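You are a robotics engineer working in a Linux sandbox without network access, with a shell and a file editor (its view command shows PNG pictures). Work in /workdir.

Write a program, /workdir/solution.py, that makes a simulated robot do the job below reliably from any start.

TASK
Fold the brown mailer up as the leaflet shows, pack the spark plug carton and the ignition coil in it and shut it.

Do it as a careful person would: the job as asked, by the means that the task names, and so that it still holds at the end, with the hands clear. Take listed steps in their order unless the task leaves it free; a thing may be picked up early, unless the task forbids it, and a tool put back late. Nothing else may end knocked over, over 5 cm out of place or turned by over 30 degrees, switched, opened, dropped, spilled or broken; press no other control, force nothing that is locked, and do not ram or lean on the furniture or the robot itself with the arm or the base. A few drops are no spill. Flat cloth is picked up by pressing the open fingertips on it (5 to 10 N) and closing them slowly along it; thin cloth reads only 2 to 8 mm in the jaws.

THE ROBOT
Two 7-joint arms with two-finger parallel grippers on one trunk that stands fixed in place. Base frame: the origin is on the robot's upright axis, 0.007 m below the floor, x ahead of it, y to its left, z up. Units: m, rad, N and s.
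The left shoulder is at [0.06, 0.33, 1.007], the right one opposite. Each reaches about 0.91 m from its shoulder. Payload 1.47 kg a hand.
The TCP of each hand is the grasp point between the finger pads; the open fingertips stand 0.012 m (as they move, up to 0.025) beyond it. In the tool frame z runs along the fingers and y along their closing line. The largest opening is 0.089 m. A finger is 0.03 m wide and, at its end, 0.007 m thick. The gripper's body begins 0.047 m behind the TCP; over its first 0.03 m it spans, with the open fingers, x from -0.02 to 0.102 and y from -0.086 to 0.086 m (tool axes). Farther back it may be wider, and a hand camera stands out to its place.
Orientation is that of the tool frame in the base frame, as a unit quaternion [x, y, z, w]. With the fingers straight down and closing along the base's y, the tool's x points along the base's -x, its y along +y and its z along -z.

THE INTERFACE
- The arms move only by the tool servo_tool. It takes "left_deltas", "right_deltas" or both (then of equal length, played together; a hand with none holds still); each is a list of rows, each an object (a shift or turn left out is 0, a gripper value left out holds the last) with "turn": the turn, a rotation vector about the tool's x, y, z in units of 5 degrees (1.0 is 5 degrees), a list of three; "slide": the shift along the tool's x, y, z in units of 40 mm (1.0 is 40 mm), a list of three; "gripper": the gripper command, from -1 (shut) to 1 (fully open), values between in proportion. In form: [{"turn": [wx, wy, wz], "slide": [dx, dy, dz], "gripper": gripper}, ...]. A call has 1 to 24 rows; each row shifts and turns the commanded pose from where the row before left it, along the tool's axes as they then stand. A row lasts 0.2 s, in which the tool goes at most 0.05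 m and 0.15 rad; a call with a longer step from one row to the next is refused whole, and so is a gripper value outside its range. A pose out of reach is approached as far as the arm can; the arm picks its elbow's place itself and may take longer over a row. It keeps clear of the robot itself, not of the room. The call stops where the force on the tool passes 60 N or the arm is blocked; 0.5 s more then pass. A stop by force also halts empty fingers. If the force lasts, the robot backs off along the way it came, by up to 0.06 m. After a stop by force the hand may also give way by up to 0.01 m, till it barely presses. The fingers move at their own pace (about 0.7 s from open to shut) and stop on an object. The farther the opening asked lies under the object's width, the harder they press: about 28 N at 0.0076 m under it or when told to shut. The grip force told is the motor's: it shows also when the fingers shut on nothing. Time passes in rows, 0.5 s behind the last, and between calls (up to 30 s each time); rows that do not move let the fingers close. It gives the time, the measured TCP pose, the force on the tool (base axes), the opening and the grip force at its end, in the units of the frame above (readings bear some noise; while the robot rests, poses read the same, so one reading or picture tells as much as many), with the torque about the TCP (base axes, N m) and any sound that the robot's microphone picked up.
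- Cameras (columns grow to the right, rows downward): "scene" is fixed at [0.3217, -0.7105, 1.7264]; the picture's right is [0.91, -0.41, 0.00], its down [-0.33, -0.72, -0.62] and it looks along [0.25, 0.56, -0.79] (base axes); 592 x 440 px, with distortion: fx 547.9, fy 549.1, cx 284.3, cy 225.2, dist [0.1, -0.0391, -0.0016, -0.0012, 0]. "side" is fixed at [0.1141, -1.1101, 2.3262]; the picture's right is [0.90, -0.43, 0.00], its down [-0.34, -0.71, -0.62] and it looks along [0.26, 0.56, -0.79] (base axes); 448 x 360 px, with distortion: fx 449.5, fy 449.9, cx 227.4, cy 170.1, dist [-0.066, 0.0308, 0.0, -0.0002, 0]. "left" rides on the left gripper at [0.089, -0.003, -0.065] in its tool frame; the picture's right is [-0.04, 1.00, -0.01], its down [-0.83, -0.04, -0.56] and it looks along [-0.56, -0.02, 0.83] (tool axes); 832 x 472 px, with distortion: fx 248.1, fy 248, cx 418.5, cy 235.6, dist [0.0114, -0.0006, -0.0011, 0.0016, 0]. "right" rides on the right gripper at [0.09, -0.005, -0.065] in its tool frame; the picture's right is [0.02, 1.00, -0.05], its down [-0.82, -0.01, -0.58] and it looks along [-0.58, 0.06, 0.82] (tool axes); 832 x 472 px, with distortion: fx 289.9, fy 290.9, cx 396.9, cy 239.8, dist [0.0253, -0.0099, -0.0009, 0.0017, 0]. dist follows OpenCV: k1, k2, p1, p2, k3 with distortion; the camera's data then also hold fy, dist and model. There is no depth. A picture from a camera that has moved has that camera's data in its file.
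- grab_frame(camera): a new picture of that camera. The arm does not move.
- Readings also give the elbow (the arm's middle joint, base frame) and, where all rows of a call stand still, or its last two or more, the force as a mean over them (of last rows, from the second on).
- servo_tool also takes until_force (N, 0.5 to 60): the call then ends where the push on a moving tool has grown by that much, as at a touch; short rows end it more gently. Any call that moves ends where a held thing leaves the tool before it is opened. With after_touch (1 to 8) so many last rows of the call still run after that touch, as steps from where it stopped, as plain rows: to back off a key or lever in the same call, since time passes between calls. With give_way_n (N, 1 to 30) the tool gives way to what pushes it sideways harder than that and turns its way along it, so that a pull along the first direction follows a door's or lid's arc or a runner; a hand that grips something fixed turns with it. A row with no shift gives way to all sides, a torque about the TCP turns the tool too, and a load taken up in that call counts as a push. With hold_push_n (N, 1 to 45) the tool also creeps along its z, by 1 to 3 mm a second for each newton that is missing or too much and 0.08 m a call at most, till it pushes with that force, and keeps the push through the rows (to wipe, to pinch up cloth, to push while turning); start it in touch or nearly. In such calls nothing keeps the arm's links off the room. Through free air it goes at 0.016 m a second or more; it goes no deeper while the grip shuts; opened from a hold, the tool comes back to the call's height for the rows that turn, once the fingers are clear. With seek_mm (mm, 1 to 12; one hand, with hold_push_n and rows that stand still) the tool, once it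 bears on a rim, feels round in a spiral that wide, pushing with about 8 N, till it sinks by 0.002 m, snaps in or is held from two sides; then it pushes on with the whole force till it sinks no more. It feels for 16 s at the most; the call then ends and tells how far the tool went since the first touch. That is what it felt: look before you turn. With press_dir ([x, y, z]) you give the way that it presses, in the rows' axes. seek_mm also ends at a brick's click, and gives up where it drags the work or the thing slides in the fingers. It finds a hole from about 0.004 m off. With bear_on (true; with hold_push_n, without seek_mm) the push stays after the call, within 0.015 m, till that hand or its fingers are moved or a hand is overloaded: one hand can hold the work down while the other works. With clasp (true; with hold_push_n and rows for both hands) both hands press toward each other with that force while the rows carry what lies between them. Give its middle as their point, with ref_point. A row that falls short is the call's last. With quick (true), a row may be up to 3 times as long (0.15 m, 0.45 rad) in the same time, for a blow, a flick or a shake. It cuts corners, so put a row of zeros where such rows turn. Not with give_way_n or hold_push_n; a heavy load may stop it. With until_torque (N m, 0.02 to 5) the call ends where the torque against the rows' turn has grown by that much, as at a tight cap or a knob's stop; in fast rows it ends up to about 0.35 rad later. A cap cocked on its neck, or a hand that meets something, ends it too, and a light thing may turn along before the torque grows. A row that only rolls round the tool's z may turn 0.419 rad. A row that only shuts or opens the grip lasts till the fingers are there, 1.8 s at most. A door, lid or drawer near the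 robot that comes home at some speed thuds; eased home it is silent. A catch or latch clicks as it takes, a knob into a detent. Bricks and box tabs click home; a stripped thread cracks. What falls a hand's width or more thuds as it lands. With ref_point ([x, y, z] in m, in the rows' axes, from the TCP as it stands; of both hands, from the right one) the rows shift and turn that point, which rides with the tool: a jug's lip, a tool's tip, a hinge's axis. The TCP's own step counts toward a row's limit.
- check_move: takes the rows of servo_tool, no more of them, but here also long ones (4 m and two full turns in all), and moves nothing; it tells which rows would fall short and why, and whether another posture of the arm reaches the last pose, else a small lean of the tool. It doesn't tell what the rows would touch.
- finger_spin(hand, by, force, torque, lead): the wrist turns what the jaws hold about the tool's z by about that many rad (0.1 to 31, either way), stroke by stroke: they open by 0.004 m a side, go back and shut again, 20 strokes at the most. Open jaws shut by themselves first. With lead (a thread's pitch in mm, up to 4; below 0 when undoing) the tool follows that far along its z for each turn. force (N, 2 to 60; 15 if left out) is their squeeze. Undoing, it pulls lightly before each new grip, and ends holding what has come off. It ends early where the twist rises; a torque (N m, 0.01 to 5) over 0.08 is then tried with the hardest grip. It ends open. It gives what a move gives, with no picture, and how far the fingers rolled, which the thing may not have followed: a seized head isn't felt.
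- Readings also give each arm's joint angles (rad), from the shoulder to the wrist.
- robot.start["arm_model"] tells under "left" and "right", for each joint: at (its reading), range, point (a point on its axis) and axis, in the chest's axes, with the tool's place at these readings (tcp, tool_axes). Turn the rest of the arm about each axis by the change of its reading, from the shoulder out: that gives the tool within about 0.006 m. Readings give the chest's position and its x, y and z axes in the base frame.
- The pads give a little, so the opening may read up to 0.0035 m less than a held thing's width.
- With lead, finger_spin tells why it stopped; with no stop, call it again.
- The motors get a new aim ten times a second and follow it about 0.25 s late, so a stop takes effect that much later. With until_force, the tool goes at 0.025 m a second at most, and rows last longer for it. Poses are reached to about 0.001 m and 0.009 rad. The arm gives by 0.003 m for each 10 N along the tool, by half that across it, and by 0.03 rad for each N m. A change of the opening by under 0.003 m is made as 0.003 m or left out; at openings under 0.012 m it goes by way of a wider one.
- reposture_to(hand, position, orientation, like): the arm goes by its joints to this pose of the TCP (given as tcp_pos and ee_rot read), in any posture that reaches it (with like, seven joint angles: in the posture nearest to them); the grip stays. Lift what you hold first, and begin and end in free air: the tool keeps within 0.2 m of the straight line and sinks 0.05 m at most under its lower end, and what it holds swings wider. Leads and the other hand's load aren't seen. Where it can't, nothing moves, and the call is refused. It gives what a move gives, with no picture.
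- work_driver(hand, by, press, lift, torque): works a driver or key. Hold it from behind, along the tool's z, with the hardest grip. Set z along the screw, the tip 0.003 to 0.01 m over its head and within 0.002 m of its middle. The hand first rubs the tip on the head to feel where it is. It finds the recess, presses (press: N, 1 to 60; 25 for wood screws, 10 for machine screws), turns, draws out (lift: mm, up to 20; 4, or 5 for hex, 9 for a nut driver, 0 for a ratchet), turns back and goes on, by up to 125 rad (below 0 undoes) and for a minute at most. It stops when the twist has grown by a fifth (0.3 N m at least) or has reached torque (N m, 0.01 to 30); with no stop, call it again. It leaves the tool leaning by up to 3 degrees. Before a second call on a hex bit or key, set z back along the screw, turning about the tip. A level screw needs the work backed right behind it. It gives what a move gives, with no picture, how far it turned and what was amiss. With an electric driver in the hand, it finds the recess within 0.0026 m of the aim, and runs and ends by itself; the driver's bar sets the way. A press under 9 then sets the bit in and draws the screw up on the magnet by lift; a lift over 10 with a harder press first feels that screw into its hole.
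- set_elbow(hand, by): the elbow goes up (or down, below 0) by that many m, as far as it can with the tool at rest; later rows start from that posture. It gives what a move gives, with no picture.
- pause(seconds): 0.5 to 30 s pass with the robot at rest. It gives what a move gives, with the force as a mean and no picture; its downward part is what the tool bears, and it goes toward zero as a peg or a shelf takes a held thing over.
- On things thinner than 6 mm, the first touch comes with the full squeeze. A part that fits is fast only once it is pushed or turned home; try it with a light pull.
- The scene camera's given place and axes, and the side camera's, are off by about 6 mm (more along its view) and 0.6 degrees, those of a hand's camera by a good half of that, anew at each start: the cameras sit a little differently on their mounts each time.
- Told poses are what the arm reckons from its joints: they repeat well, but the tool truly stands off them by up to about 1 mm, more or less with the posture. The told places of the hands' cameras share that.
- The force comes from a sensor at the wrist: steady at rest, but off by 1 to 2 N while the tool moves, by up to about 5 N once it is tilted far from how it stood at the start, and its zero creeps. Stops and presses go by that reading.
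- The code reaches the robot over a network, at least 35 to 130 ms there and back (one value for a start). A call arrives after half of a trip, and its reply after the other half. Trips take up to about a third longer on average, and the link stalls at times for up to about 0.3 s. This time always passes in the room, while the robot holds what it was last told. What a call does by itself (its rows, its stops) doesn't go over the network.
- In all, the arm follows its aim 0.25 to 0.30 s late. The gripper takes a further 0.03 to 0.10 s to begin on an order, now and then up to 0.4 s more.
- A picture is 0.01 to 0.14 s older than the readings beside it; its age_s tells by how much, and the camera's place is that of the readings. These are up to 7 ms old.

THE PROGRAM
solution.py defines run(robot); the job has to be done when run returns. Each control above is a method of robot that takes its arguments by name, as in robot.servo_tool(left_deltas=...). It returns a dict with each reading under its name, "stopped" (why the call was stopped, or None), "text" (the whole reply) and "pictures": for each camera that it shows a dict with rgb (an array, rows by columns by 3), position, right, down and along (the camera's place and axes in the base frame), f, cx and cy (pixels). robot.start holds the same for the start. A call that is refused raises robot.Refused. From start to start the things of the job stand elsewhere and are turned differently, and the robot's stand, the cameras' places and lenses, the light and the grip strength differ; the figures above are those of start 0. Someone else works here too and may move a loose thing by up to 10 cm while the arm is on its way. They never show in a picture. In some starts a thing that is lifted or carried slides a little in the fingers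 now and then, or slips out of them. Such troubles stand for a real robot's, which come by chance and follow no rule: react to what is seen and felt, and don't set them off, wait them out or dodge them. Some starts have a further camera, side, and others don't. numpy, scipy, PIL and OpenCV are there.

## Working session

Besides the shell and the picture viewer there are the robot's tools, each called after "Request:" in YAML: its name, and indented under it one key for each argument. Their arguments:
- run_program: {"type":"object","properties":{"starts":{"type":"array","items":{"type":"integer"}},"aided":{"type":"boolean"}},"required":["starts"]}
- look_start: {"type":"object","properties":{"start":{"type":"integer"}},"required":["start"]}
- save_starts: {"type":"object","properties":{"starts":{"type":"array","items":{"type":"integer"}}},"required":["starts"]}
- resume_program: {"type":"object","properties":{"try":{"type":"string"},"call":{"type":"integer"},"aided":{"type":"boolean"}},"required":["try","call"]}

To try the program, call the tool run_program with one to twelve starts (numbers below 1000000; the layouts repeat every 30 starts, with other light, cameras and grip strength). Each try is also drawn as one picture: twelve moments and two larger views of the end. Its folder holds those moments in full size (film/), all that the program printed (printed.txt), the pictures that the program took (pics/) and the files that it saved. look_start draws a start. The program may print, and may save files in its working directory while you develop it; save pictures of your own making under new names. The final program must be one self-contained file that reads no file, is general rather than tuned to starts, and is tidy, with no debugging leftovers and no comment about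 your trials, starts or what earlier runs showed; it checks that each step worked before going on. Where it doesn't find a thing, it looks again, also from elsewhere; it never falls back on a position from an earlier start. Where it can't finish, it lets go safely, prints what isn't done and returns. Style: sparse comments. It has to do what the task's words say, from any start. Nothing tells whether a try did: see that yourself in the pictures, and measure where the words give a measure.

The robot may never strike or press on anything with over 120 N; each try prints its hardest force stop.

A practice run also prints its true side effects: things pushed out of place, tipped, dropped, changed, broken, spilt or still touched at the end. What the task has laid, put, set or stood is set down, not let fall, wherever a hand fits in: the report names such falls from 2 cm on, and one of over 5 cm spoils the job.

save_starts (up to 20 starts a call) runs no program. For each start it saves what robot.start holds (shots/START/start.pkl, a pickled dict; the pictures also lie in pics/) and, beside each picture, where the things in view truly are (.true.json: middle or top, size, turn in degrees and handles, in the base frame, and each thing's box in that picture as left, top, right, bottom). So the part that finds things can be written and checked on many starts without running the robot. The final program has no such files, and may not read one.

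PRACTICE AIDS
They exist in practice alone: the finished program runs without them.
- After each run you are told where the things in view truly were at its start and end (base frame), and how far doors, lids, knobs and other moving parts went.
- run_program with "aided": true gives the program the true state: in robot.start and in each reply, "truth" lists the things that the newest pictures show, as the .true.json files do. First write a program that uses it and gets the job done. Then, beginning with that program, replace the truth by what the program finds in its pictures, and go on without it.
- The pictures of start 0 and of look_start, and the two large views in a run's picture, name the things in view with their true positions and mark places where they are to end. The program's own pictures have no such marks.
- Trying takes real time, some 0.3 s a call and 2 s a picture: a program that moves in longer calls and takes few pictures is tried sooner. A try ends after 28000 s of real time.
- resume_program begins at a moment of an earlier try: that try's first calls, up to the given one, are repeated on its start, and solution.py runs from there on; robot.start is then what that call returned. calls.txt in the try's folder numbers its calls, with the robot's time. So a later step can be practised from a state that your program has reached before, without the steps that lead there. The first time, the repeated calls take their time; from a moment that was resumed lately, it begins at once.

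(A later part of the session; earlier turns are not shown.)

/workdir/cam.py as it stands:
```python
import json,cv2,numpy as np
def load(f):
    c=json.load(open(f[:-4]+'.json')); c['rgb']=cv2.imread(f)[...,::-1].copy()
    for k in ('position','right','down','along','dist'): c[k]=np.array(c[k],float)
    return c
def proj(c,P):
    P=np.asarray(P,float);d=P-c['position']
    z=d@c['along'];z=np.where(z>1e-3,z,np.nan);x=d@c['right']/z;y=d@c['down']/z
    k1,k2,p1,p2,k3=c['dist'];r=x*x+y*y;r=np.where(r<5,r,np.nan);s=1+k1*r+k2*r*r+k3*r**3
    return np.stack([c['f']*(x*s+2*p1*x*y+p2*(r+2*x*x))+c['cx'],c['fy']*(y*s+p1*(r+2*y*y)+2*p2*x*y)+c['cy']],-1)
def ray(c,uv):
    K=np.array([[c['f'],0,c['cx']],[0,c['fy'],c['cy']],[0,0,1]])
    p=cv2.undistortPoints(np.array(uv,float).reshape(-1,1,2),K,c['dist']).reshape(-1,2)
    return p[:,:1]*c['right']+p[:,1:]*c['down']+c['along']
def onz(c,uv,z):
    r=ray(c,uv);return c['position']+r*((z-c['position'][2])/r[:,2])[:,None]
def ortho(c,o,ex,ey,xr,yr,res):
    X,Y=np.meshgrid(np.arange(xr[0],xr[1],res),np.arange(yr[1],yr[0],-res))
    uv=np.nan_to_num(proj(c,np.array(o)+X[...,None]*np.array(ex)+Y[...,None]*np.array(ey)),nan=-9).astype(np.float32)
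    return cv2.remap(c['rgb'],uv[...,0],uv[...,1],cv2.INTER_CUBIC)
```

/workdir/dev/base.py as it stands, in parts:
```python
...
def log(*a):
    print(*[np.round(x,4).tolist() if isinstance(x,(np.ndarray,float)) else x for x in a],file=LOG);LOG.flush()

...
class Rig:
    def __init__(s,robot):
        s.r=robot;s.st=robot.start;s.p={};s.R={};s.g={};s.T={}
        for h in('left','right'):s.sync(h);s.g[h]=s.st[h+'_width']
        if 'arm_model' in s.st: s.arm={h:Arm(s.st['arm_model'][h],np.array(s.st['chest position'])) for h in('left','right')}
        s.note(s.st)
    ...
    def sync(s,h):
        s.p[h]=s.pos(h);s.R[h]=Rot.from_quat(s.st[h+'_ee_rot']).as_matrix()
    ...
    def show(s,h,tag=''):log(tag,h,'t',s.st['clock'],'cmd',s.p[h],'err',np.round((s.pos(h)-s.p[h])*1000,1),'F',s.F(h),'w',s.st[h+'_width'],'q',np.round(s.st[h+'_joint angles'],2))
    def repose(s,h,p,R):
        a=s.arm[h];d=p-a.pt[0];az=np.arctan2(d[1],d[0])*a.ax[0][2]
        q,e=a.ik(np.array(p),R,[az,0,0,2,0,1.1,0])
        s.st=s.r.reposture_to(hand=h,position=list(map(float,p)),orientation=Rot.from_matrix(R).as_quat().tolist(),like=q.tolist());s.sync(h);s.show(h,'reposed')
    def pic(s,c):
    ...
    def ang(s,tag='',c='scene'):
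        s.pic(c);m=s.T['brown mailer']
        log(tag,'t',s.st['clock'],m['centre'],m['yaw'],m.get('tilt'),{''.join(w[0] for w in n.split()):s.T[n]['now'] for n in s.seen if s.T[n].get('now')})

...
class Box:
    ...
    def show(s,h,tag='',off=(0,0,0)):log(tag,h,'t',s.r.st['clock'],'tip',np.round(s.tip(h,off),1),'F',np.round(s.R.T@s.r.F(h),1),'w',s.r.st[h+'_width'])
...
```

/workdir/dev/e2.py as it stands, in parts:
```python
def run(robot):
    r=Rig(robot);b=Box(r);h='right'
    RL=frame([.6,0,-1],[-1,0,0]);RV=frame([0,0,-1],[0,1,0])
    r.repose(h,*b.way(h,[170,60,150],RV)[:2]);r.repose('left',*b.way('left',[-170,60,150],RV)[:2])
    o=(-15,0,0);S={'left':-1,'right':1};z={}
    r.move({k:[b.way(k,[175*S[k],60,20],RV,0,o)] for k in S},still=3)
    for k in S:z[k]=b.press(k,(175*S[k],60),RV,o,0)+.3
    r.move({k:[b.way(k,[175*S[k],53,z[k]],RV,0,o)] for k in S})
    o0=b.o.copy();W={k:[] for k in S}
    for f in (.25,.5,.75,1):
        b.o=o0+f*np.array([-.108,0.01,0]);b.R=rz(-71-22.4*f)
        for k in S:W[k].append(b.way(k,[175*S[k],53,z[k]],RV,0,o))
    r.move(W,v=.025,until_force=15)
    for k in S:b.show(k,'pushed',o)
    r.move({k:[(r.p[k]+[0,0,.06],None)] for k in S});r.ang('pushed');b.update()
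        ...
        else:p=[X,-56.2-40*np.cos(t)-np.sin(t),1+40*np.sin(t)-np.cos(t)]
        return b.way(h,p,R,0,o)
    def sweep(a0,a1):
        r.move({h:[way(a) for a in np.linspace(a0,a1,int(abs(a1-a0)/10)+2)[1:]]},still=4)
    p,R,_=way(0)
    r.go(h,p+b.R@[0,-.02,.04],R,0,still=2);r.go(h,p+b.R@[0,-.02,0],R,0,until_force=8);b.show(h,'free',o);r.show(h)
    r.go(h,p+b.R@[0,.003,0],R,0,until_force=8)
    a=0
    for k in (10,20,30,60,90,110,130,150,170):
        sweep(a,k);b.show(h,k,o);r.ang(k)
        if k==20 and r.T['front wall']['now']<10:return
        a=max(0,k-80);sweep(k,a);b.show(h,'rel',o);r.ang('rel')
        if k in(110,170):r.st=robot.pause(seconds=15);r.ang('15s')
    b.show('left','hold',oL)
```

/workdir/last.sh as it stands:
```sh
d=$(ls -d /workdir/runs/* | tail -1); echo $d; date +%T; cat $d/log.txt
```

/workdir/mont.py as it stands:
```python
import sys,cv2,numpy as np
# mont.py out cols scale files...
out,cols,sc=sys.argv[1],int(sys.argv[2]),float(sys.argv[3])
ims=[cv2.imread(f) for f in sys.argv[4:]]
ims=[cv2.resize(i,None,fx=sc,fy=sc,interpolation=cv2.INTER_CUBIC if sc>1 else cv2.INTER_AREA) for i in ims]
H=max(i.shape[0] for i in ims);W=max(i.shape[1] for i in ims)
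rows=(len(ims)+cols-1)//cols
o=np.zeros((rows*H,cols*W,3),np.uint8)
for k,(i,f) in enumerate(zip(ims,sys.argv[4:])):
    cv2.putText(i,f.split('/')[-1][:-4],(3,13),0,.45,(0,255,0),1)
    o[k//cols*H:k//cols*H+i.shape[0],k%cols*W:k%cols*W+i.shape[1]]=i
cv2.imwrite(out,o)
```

```bash
cd /workdir; sh last.sh
```

```text
/workdir/runs/015_start12
05:36:34
reposed right t 3.3 cmd [0.6805, -0.2787, 0.909] err [0.0, 0.0, 0.0] F [-0.3, 0.5, 0.1] w 0.0887 q [0.08, 0.57, -0.0, 1.42, 0.0, 1.15, -0.25]
reposed left t 7.8 cmd [0.5691, 0.043, 0.9092] err [0.0, 0.0, 0.0] F [-0.4, 0.3, 0.0] w 0.0887 q [0.52, 0.44, -0.01, 1.63, 0.01, 1.08, 0.84]
press left t 12.6 tip [-175.2, 61.0, -0.6] F [0.0, 0.3, 0.6] w 0.0
press right t 15.5 tip [174.6, 60.3, -0.8] F [-0.2, 0.3, 0.3] w 0.0
pushed left t 24.8 tip [-173.8, 52.3, 1.8] F [-0.4, -0.3, 4.8] w 0.0
pushed right t 24.8 tip [175.8, 52.3, -0.3] F [-0.2, 0.2, 0.3] w 0.0
pushed t 25.9 [0.463, -0.133, 0.748] -95.0 0 {}
press left t 35.0 tip [-49.5, 25.5, 1.2] F [-0.4, -3.0, 21.5] w 0.0
free right t 39.8 tip [26.8, -125.6, -12.6] F [0.8, 0.7, 0.9] w 0.0
 right t 39.8 cmd [0.3127, -0.146, 0.75] err [-1.0, -0.7, 0.1] F [0.6, -0.9, 0.9] w 0.0 q [0.4, 0.01, 0.21, 2.82, -1.69, 0.28, 2.34]
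10 right t 43.1 tip [27.4, -105.4, -3.8] F [1.6, -0.7, -0.5] w 0.0
10 t 43.1 [0.464, -0.133, 0.748] -95.0 0 {'fw': 7.4}
rel right t 45.0 tip [27.7, -106.2, -12.4] F [0.5, 0.7, 0.3] w 0.0
rel t 45.0 [0.464, -0.133, 0.748] -95.0 0 {'fw': 0.5}
20 right t 47.1 tip [28.0, -103.5, 4.9] F [1.2, -2.2, -2.2] w 0.0
20 t 47.1 [0.464, -0.134, 0.748] -95.0 0 {'fw': 16.2}
rel right t 49.2 tip [27.4, -106.5, -12.8] F [0.6, 0.8, 0.5] w 0.0
rel t 49.2 [0.464, -0.134, 0.748] -95.0 0 {'fw': 3.3}
30 right t 51.5 tip [28.3, -102.0, 12.7] F [0.1, -2.4, -2.2] w 0.0
30 t 51.5 [0.465, -0.134, 0.748] -94.0 0 {'fw': 22.7}
rel right t 53.9 tip [27.1, -106.1, -12.4] F [0.5, 0.7, 0.5] w 0.0
rel t 53.9 [0.465, -0.134, 0.748] -94.0 0 {'fw': 7.9}
60 right t 56.8 tip [28.4, -86.9, 33.3] F [1.6, -5.8, 2.2] w 0.0
60 t 56.8 [0.468, -0.135, 0.748] -93.0 0 {'fw': 48.3}
rel right t 59.7 tip [27.3, -105.4, -12.8] F [0.7, 1.1, 0.6] w 0.0
rel t 59.7 [0.468, -0.135, 0.748] -93.0 0 {'fw': 22.2}
90 right t 63.2 tip [26.9, -60.0, 41.0] F [-0.9, -3.0, 1.4] w 0.0
90 t 63.2 [0.468, -0.135, 0.748] -93.0 0 {'fw': 81.4}
rel right t 66.5 tip [27.8, -104.9, -3.1] F [0.4, 0.8, 0.5] w 0.0
rel t 66.5 [0.468, -0.135, 0.748] -93.0 0 {'fw': 40.8}
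110 right t 70.2 tip [27.0, -45.3, 39.3] F [-0.3, -2.7, 2.0] w 0.0
110 t 70.2 [0.468, -0.135, 0.748] -93.0 0 {'fw': 99.5}
rel right t 73.5 tip [27.3, -100.4, 13.9] F [0.4, 0.4, 0.4] w 0.0
rel t 73.5 [0.468, -0.135, 0.748] -93.0 0 {'fw': 50.8}
15s t 89.2 [0.468, -0.135, 0.748] -93.0 0 {'fw': 50.8}
130 right t 92.9 tip [26.7, -31.9, 33.6] F [0.1, -1.9, 2.7] w 0.0
130 t 92.9 [0.468, -0.135, 0.748] -93.0 0 {'fw': 121.4}
rel right t 96.2 tip [27.2, -90.4, 27.6] F [0.2, 0.5, 0.2] w 0.0
rel t 96.2 [0.468, -0.135, 0.748] -93.0 0 {'fw': 63.0}
150 right t 99.9 tip [26.7, -22.3, 24.3] F [-0.3, -3.6, 7.1] w 0.0
150 t 99.9 [0.468, -0.135, 0.748] -93.0 0 {'fw': 141.3, 'lfe': -10.7, 'rfe': -10.7}
rel right t 103.2 tip [27.1, -77.1, 37.0] F [0.2, 0.1, 0.2] w 0.0
rel t 103.2 [0.468, -0.135, 0.748] -93.0 0 {'fw': 73.8, 'rfe': -0.6, 'lfe': -0.6}
170 right t 106.9 tip [26.2, -17.3, 14.8] F [0.8, -4.5, 11.3] w 0.0
170 t 106.9 [0.468, -0.135, 0.748] -93.0 0 {'fw': 158.6, 'rfe': -64.5, 'lfe': -64.5}
rel right t 110.2 tip [27.3, -58.2, 40.5] F [-0.0, 0.1, 0.0] w 0.0
rel t 110.2 [0.468, -0.135, 0.748] -93.0 0 {'fw': 83.9, 'rfe': -32.2, 'lfe': -32.2}
15s t 125.8 [0.468, -0.135, 0.748] -93.0 0 {'fw': 83.9, 'rfe': -32.2, 'lfe': -32.2}
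hold left t 125.8 tip [-49.7, 27.3, 1.4] F [-0.3, -1.6, 21.5] w 0.0
```

```bash
cd /workdir
python3 - <<'E'
s=open('dev/e2.py').read()
s=s.replace("RV,o,0)+.3","RV,o,0)-.5")
i=s.index("    for k in (10,20,30")
s=s[:i]+'''    for k,w in ((130,0),(130,0),(130,10)):
        sweep(a,k)
        if w:r.st=robot.pause(seconds=w)
        b.show(h,k,o);r.ang(k)
        a=max(0,k-90);sweep(k,a);r.ang('rel')
'''
open('dev/e2.py','w').write(s)
s=open('dev/base.py').read()
s=s.replace("s.sync(h);s.show(h,'reposed')","s.sync(h)")
open('dev/base.py','w').write(s)
E
cat dev/base.py dev/e2.py > solution.py; cat > last.sh <<'E'
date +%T; for d in $(ls -d /workdir/runs/* | tail -${1:-1}); do echo $d; cat $d/log.txt; done
E
```

```text
(no output)
```

Request:
run_program:
  starts: [42,72,102,132]
  aided: true

```text
start 42: the program ran to its end; ended at 73 s after 33 calls; force stops 0; side effects: rt box is still touched; picture: runs/016_start42/film.png
truly, at the start (base frame, m): brown mailer middle [0.568, -0.137, 0.748], turned -71.0 degrees; spark plug carton middle [0.516, 0.196, 0.76], turned 141.0 degrees; brown mailer inside top [0.572, -0.135, 0.749], turned -71.0 degrees; ignition coil middle [0.675, -0.449, 0.757], turned 144.0 degrees; brown mailer left inner wall middle [0.512, 0.031, 0.748], turned to 0.0 degrees (shut 90.0, open 0.0); brown mailer left wall top middle [0.521, 0.003, 0.748], turned to 0.0 degrees (shut 90.0, open 0.0); brown mailer left outer wall middle [0.531, -0.026, 0.748], turned to -0.0 degrees (shut 90.0, open 0.0); brown mailer left front ear middle [0.455, -0.057, 0.748], turned to -0.0 degrees (shut 90.0, open 0.0); brown mailer left back ear middle [0.611, -0.005, 0.748], turned to 0.0 degrees (shut 90.0, open 0.0);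 brown mailer front wall middle [0.489, -0.163, 0.748], turned to 0.0 degrees (shut 90.0, open 0.0); brown mailer left lid wing middle [0.695, 0.011, 0.748], turned to 0.0 degrees (shut 90.0, open 0.0); brown mailer back wall middle [0.647, -0.11, 0.748], turned to -0.0 degrees (shut 90.0, open 0.0); brown mailer lid middle [0.725, -0.084, 0.748], turned to -0.0 degrees (shut 90.0, open 0.0); brown mailer right front ear middle [0.526, -0.268, 0.748], turned to -0.0 degrees (shut 90.0, open 0.0); brown mailer right outer wall middle [0.605, -0.248, 0.748], turned to -0.0 degrees (shut 90.0, open 0.0); brown mailer right back ear middle [0.681, -0.216, 0.748], turned to 0.0 degrees (shut 90.0, open 0.0)
truly, at the end (base frame, m): brown mailer middle [0.461, -0.135, 0.748], turned -93.0 degrees; spark plug carton middle [0.516, 0.196, 0.76], turned 141.0 degrees; brown mailer inside top [0.465, -0.135, 0.749], turned -93.0 degrees; ignition coil middle [0.675, -0.449, 0.757], turned 144.0 degrees; brown mailer front wall middle [0.397, -0.132, 0.774], turned to 73.7 degrees (shut 90.0, open 0.0); brown mailer left outer wall middle [0.466, -0.018, 0.748], turned to 0.0 degrees (shut 90.0, open 0.0); brown mailer back wall middle [0.544, -0.139, 0.748], turned to 0.0 degrees (shut 90.0, open 0.0); brown mailer left back ear middle [0.548, -0.028, 0.748], turned to 0.0 degrees (shut 90.0, open 0.0); brown mailer left wall top middle [0.468, 0.012, 0.748], turned to -0.0 degrees (shut 90.0, open 0.0); brown mailer right front ear middle [0.392, -0.243, 0.773], turned to 0.0 degrees (shut 90.0, open 0.0); brown mailer left front ear middle [0.403, -0.021, 0.773], turned to 0.0 degrees (shut 90.0, open 0.0); brown mailer left inner wall middle [0.469, 0.042, 0.748], turned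 to 0.0 degrees (shut 90.0, open 0.0); brown mailer lid middle [0.626, -0.143, 0.748], turned to -0.0 degrees (shut 90.0, open 0.0); brown mailer left lid wing middle [0.633, -0.043, 0.748], turned to 0.0 degrees (shut 90.0, open 0.0); brown mailer right outer wall middle [0.455, -0.252, 0.748], turned to -0.0 degrees (shut 90.0, open 0.0); brown mailer right back ear middle [0.537, -0.25, 0.748], turned to 0.0 degrees (shut 90.0, open 0.0)
truly, parts that move: brown mailer left inner wall turns from 90 (shut) to 0 (open) degrees: 0 at the start, 0 to 0 on the way, 0 at the end; brown mailer left wall top turns from 90 (shut) to 0 (open) degrees: 0 at the start, 0 to 0 on the way, -0 at the end; brown mailer left outer wall turns from 90 (shut) to 0 (open) degrees: -0 at the start, -0 to -0 on the way, 0 at the end; brown mailer left front ear turns from 90 (shut) to 0 (open) degrees: -0 at the start, -0 to -0 on the way, 0 at the end; brown mailer left back ear turns from 90 (shut) to 0 (open) degrees: 0 at the start, 0 to 0 on the way, 0 at the end; brown mailer front wall turns from 90 (shut) to 0 (open) degrees: 0 at the start, -0.6 to 125.2 on the way, 73.7 at the end; brown mailer left lid wing turns from 90 (shut) to 0 (open) degrees: 0 at the start, 0 to 0 on the way, 0 at the end; brown mailer back wall turns from 90 (shut) to 0 (open) degrees: -0 at the start, -0 to -0 on the way, 0 at the end

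start 72: the program ran to its end; ended at 74 s after 33 calls; force stops 0; side effects: rt box is still touched; picture: runs/016_start72/film.png
truly, at the start (base frame, m): brown mailer middle [0.568, -0.137, 0.748], turned -71.0 degrees; spark plug carton middle [0.516, 0.196, 0.76], turned 141.0 degrees; brown mailer inside top [0.572, -0.135, 0.749], turned -71.0 degrees; ignition coil middle [0.675, -0.449, 0.757], turned 144.0 degrees; brown mailer left inner wall middle [0.512, 0.031, 0.748], turned to 0.0 degrees (shut 90.0, open 0.0); brown mailer left front ear middle [0.455, -0.057, 0.748], turned to -0.0 degrees (shut 90.0, open 0.0); brown mailer left wall top middle [0.521, 0.003, 0.748], turned to 0.0 degrees (shut 90.0, open 0.0); brown mailer left outer wall middle [0.531, -0.026, 0.748], turned to -0.0 degrees (shut 90.0, open 0.0); brown mailer left back ear middle [0.611, -0.005, 0.748], turned to 0.0 degrees (shut 90.0, open 0.0); brown mailer front wall middle [0.489, -0.163, 0.748], turned to 0.0 degrees (shut 90.0, open 0.0)
truly, at the end (base frame, m): brown mailer middle [0.463, -0.135, 0.748], turned -92.0 degrees; spark plug carton middle [0.516, 0.196, 0.76], turned 141.0 degrees; brown mailer inside top [0.467, -0.135, 0.749], turned -92.0 degrees; ignition coil middle [0.675, -0.449, 0.757], turned 144.0 degrees; brown mailer front wall middle [0.398, -0.133, 0.773], turned to 72.3 degrees (shut 90.0, open 0.0); brown mailer left outer wall middle [0.467, -0.018, 0.748], turned to 0.0 degrees (shut 90.0, open 0.0); brown mailer back wall middle [0.546, -0.138, 0.748], turned to 0.0 degrees (shut 90.0, open 0.0); brown mailer left back ear middle [0.549, -0.027, 0.748], turned to 0.0 degrees (shut 90.0, open 0.0); brown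 mailer left wall top middle [0.468, 0.012, 0.748], turned to -0.0 degrees (shut 90.0, open 0.0); brown mailer right front ear middle [0.395, -0.244, 0.772], turned to 0.0 degrees (shut 90.0, open 0.0); brown mailer left front ear middle [0.403, -0.022, 0.772], turned to 0.0 degrees (shut 90.0, open 0.0); brown mailer left inner wall middle [0.469, 0.041, 0.748], turned to 0.0 degrees (shut 90.0, open 0.0); brown mailer lid middle [0.628, -0.141, 0.748], turned to -0.0 degrees (shut 90.0, open 0.0); brown mailer left lid wing middle [0.633, -0.042, 0.748], turned to 0.0 degrees (shut 90.0, open 0.0); brown mailer right outer wall middle [0.458, -0.252, 0.748], turned to -0.0 degrees (shut 90.0, open 0.0); brown mailer right back ear middle [0.541, -0.25, 0.748], turned to 0.0 degrees (shut 90.0, open 0.0)
truly, parts that move: brown mailer left inner wall turns from 90 (shut) to 0 (open) degrees: 0 at the start, 0 to 0 on the way, 0 at the end; brown mailer left front ear turns from 90 (shut) to 0 (open) degrees: -0 at the start, -0 to -0 on the way, 0 at the end; brown mailer left wall top turns from 90 (shut) to 0 (open) degrees: 0 at the start, 0 to 0 on the way, -0 at the end; brown mailer left outer wall turns from 90 (shut) to 0 (open) degrees: -0 at the start, -0 to -0 on the way, 0 at the end; brown mailer left back ear turns from 90 (shut) to 0 (open) degrees: 0 at the start, 0 to 0 on the way, 0 at the end; brown mailer front wall turns from 90 (shut) to 0 (open) degrees: 0 at the start, -0.5 to 123.3 on the way, 72.3 at the end; brown mailer right inner wall turns from 90 (shut) to 0 (open) degrees: 0 at the start, 0 to 0 on the way, 0 at the end; brown mailer right back ear turns from 90 (shut) to 0 (open) degrees: 0 at the start, 0 to 0 on the way, 0 at the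 end

start 102: the program ran to its end; ended at 73 s after 33 calls; force stops 0; side effects: rt box is still touched; picture: runs/016_start102/film.png
truly, at the start (base frame, m): brown mailer middle [0.568, -0.137, 0.748], turned -71.0 degrees; spark plug carton middle [0.516, 0.196, 0.76], turned 141.0 degrees; brown mailer inside top [0.572, -0.135, 0.749], turned -71.0 degrees; ignition coil middle [0.675, -0.449, 0.757], turned 144.0 degrees; brown mailer left inner wall middle [0.512, 0.031, 0.748], turned to 0.0 degrees (shut 90.0, open 0.0); brown mailer left front ear middle [0.455, -0.057, 0.748], turned to -0.0 degrees (shut 90.0, open 0.0); brown mailer left wall top middle [0.521, 0.003, 0.748], turned to 0.0 degrees (shut 90.0, open 0.0); brown mailer left outer wall middle [0.531, -0.026, 0.748], turned to -0.0 degrees (shut 90.0, open 0.0); brown mailer left back ear middle [0.611, -0.005, 0.748], turned to 0.0 degrees (shut 90.0, open 0.0); brown mailer front wall middle [0.489, -0.163, 0.748], turned to 0.0 degrees (shut 90.0, open 0.0)
truly, at the end (base frame, m): brown mailer middle [0.464, -0.134, 0.748], turned -91.0 degrees; spark plug carton middle [0.516, 0.196, 0.76], turned 141.0 degrees; brown mailer inside top [0.468, -0.134, 0.749], turned -91.0 degrees; ignition coil middle [0.675, -0.449, 0.757], turned 144.0 degrees; brown mailer front wall middle [0.399, -0.132, 0.773], turned to 70.6 degrees (shut 90.0, open 0.0); brown mailer left outer wall middle [0.466, -0.017, 0.748], turned to 0.0 degrees (shut 90.0, open 0.0); brown mailer back wall middle [0.548, -0.136, 0.748], turned to 0.0 degrees (shut 90.0, open 0.0); brown mailer left back ear middle [0.548, -0.024, 0.748], turned to 0.0 degrees (shut 90.0, open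 0.0); brown mailer left wall top middle [0.467, 0.013, 0.748], turned to -0.0 degrees (shut 90.0, open 0.0); brown mailer left front ear middle [0.401, -0.021, 0.772], turned to 0.0 degrees (shut 90.0, open 0.0); brown mailer right front ear middle [0.397, -0.244, 0.772], turned to 0.0 degrees (shut 90.0, open 0.0); brown mailer left inner wall middle [0.468, 0.043, 0.748], turned to 0.0 degrees (shut 90.0, open 0.0); brown mailer lid middle [0.63, -0.137, 0.748], turned to -0.0 degrees (shut 90.0, open 0.0); brown mailer left lid wing middle [0.633, -0.037, 0.748], turned to 0.0 degrees (shut 90.0, open 0.0); brown mailer right outer wall middle [0.461, -0.251, 0.748], turned to -0.0 degrees (shut 90.0, open 0.0); brown mailer right back ear middle [0.544, -0.247, 0.748], turned to 0.0 degrees (shut 90.0, open 0.0)
truly, parts that move: brown mailer left inner wall turns from 90 (shut) to 0 (open) degrees: 0 at the start, 0 to 0 on the way, 0 at the end; brown mailer left front ear turns from 90 (shut) to 0 (open) degrees: -0 at the start, -0 to -0 on the way, 0 at the end; brown mailer left wall top turns from 90 (shut) to 0 (open) degrees: 0 at the start, 0 to 0 on the way, -0 at the end; brown mailer left outer wall turns from 90 (shut) to 0 (open) degrees: -0 at the start, -0 to -0 on the way, 0 at the end; brown mailer left back ear turns from 90 (shut) to 0 (open) degrees: 0 at the start, 0 to 0 on the way, 0 at the end; brown mailer front wall turns from 90 (shut) to 0 (open) degrees: 0 at the start, 0 to 119.8 on the way, 70.6 at the end; brown mailer right back ear turns from 90 (shut) to 0 (open) degrees: 0 at the start, 0 to 0 on the way, 0 at the end; brown mailer right inner wall turns from 90 (shut) to 0 (open) degrees: 0 at the start, 0 to 0 on the way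, 0 at the end

start 132: the program ran to its end; ended at 74 s after 33 calls; force stops 0; side effects: rt box is still touched; picture: runs/016_start132/film.png
truly, at the start (base frame, m): brown mailer middle [0.568, -0.137, 0.748], turned -71.0 degrees; spark plug carton middle [0.516, 0.196, 0.76], turned 141.0 degrees; brown mailer inside top [0.572, -0.135, 0.749], turned -71.0 degrees; ignition coil middle [0.675, -0.449, 0.757], turned 144.0 degrees; brown mailer left inner wall middle [0.512, 0.031, 0.748], turned to 0.0 degrees (shut 90.0, open 0.0); brown mailer left wall top middle [0.521, 0.003, 0.748], turned to 0.0 degrees (shut 90.0, open 0.0); brown mailer left outer wall middle [0.531, -0.026, 0.748], turned to -0.0 degrees (shut 90.0, open 0.0); brown mailer left front ear middle [0.455, -0.057, 0.748], turned to -0.0 degrees (shut 90.0, open 0.0); brown mailer left back ear middle [0.611, -0.005, 0.748], turned to 0.0 degrees (shut 90.0, open 0.0); brown mailer right front ear middle [0.526, -0.268, 0.748], turned to -0.0 degrees (shut 90.0, open 0.0); brown mailer front wall middle [0.489, -0.163, 0.748], turned to 0.0 degrees (shut 90.0, open 0.0); brown mailer right inner wall middle [0.624, -0.304, 0.748], turned to 0.0 degrees (shut 90.0, open 0.0); brown mailer right wall top middle [0.615, -0.276, 0.748], turned to 0.0 degrees (shut 90.0, open 0.0); brown mailer left lid wing middle [0.695, 0.011, 0.748], turned to 0.0 degrees (shut 90.0, open 0.0); brown mailer right outer wall middle [0.605, -0.248, 0.748], turned to -0.0 degrees (shut 90.0, open 0.0); brown mailer back wall middle [0.647, -0.11, 0.748], turned to -0.0 degrees (shut 90.0, open 0.0)
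truly, at the end (base frame, m): brown mailer middle [0.463, -0.134, 0.748], turned -92.0 degrees; spark plug carton middle [0.516, 0.196, 0.76], turned 141.0 degrees; brown mailer inside top [0.467, -0.134, 0.749], turned -92.0 degrees; ignition coil middle [0.675, -0.449, 0.757], turned 144.0 degrees; brown mailer front wall middle [0.398, -0.131, 0.773], turned to 70.6 degrees (shut 90.0, open 0.0); brown mailer left outer wall middle [0.467, -0.017, 0.748], turned to 0.0 degrees (shut 90.0, open 0.0); brown mailer back wall middle [0.547, -0.136, 0.748], turned to 0.0 degrees (shut 90.0, open 0.0); brown mailer left back ear middle [0.549, -0.025, 0.748], turned to 0.0 degrees (shut 90.0, open 0.0); brown mailer left wall top middle [0.468, 0.013, 0.748], turned to -0.0 degrees (shut 90.0, open 0.0); brown mailer right front ear middle [0.395, -0.243, 0.772], turned to 0.0 degrees (shut 90.0, open 0.0); brown mailer left front ear middle [0.402, -0.02, 0.772], turned to 0.0 degrees (shut 90.0, open 0.0); brown mailer left inner wall middle [0.469, 0.043, 0.748], turned to 0.0 degrees (shut 90.0, open 0.0); brown mailer lid middle [0.629, -0.139, 0.748], turned to -0.0 degrees (shut 90.0, open 0.0); brown mailer left lid wing middle [0.634, -0.04, 0.748], turned to 0.0 degrees (shut 90.0, open 0.0); brown mailer right outer wall middle [0.459, -0.251, 0.748], turned to -0.0 degrees (shut 90.0, open 0.0); brown mailer right back ear middle [0.542, -0.248, 0.748], turned to 0.1 degrees (shut 90.0, open 0.0)
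truly, parts that move: brown mailer left inner wall turns from 90 (shut) to 0 (open) degrees: 0 at the start, 0 to 0 on the way, 0 at the end; brown mailer left wall top turns from 90 (shut) to 0 (open) degrees: 0 at the start, 0 to 0 on the way, -0 at the end; brown mailer left outer wall turns from 90 (shut) to 0 (open) degrees: -0 at the start, -0 to -0 on the way, 0 at the end; brown mailer left front ear turns from 90 (shut) to 0 (open) degrees: -0 at the start, -0 to -0 on the way, 0 at the end; brown mailer left back ear turns from 90 (shut) to 0 (open) degrees: 0 at the start, 0 to 0 on the way, 0 at the end; brown mailer right front ear turns from 90 (shut) to 0 (open) degrees: -0 at the start, -0 to -0 on the way, 0 at the end; brown mailer front wall turns from 90 (shut) to 0 (open) degrees: 0 at the start, -0.1 to 121.6 on the way, 70.6 at the end; brown mailer right inner wall turns from 90 (shut) to 0 (open) degrees: 0 at the start, 0 to 0 on the way, 0 at the end
```

```bash
cd /workdir; sh last.sh 4 | grep -v "^press\|^free\|^ right"
```

```text
05:43:08
/workdir/runs/016_start102
pushed left t 24.7 tip [-175.3, 52.9, -0.7] F [0.1, 0.3, 2.6] w 0.0
pushed right t 24.7 tip [175.0, 52.4, -0.6] F [-0.6, 1.9, 2.9] w 0.0
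pushed t 25.9 [0.458, -0.132, 0.748] -94.0 0 {}
130 right t 44.9 tip [26.1, -32.5, 33.8] F [-0.8, -2.4, 2.4] w 0.0
130 t 44.9 [0.464, -0.134, 0.748] -91.0 0 {'fw': 119.1}
rel t 48.3 [0.464, -0.134, 0.748] -91.0 0 {'fw': 61.5}
130 right t 51.7 tip [26.4, -33.0, 32.4] F [-0.9, -2.9, 2.3] w 0.0
130 t 51.7 [0.464, -0.134, 0.748] -91.0 0 {'fw': 119.1}
rel t 55.2 [0.464, -0.134, 0.748] -91.0 0 {'fw': 65.1}
130 right t 69.2 tip [26.5, -32.6, 32.4] F [-0.5, -1.9, 1.9] w 0.0
130 t 69.2 [0.464, -0.134, 0.748] -91.0 0 {'fw': 119.8}
rel t 72.7 [0.464, -0.134, 0.748] -91.0 0 {'fw': 70.6}
/workdir/runs/016_start132
pushed left t 25.6 tip [-174.5, 52.7, -0.7] F [-0.3, -0.6, 3.3] w 0.0
pushed right t 25.6 tip [175.2, 53.5, 0.1] F [0.3, 2.1, 3.2] w 0.0
pushed t 26.7 [0.458, -0.133, 0.748] -94.0 0 {}
130 right t 46.0 tip [26.0, -31.7, 33.2] F [-0.4, -2.0, 3.1] w 0.0
130 t 46.0 [0.463, -0.134, 0.748] -92.0 0 {'fw': 120.6}
rel t 49.5 [0.463, -0.134, 0.748] -92.0 0 {'fw': 62.3, 'rbe': 0.1}
130 right t 53.0 tip [25.8, -31.6, 32.6] F [0.3, -1.2, 3.2] w 0.0
130 t 53.0 [0.463, -0.134, 0.748] -92.0 0 {'fw': 121.6}
rel t 56.5 [0.463, -0.134, 0.748] -92.0 0 {'fw': 66.3, 'rbe': 0.1}
130 right t 70.5 tip [26.4, -32.7, 32.2] F [-0.1, -1.2, 2.4] w 0.0
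130 t 70.5 [0.463, -0.134, 0.748] -92.0 0 {'fw': 120.5}
rel t 74.0 [0.463, -0.134, 0.748] -92.0 0 {'fw': 70.6, 'rbe': 0.1}
/workdir/runs/016_start42
pushed left t 24.9 tip [-174.6, 52.5, -0.4] F [0.2, -0.3, 2.7] w 0.0
pushed right t 24.9 tip [175.3, 52.4, -0.2] F [-0.7, 2.2, 3.0] w 0.0
pushed t 26.0 [0.458, -0.134, 0.748] -94.0 0 {}
130 right t 45.3 tip [26.0, -31.9, 33.4] F [-1.8, -1.1, 2.8] w 0.0
130 t 45.3 [0.46, -0.135, 0.748] -93.0 0 {'fw': 124.9}
rel t 48.8 [0.461, -0.135, 0.748] -93.0 0 {'fw': 64.9}
130 right t 52.2 tip [27.3, -32.3, 32.3] F [-1.0, -1.7, 1.6] w 0.0
130 t 52.2 [0.461, -0.135, 0.748] -93.0 0 {'fw': 125.2}
rel t 55.7 [0.461, -0.135, 0.748] -93.0 0 {'fw': 68.7}
130 right t 69.7 tip [26.9, -32.2, 32.6] F [0.1, -0.3, 2.7] w 0.0
130 t 69.7 [0.461, -0.135, 0.748] -93.0 0 {'fw': 124.9}
rel t 73.1 [0.461, -0.135, 0.748] -93.0 0 {'fw': 73.7}
/workdir/runs/016_start72
pushed left t 24.9 tip [-174.9, 53.5, -0.7] F [0.2, 0.0, 2.8] w 0.0
pushed right t 24.9 tip [175.7, 53.0, -0.5] F [-0.5, 1.7, 3.0] w 0.0
pushed t 26.1 [0.459, -0.134, 0.748] -94.0 0 {}
130 right t 45.8 tip [27.3, -31.9, 33.7] F [-1.6, -2.0, 2.5] w 0.0
130 t 45.8 [0.463, -0.135, 0.748] -92.0 0 {'fw': 123.1}
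rel t 49.3 [0.463, -0.135, 0.748] -92.0 0 {'fw': 63.9}
130 right t 52.8 tip [27.8, -32.5, 33.1] F [-1.6, -1.7, 1.8] w 0.0
130 t 52.8 [0.463, -0.135, 0.748] -92.0 0 {'fw': 123.3}
rel t 56.3 [0.463, -0.135, 0.748] -92.0 0 {'fw': 67.7}
130 right t 70.3 tip [28.0, -33.0, 32.7] F [0.3, -2.5, 0.3] w 0.0
130 t 70.3 [0.463, -0.135, 0.748] -92.0 0 {'fw': 122.8}
rel t 73.8 [0.463, -0.135, 0.748] -92.0 0 {'fw': 72.3}
```

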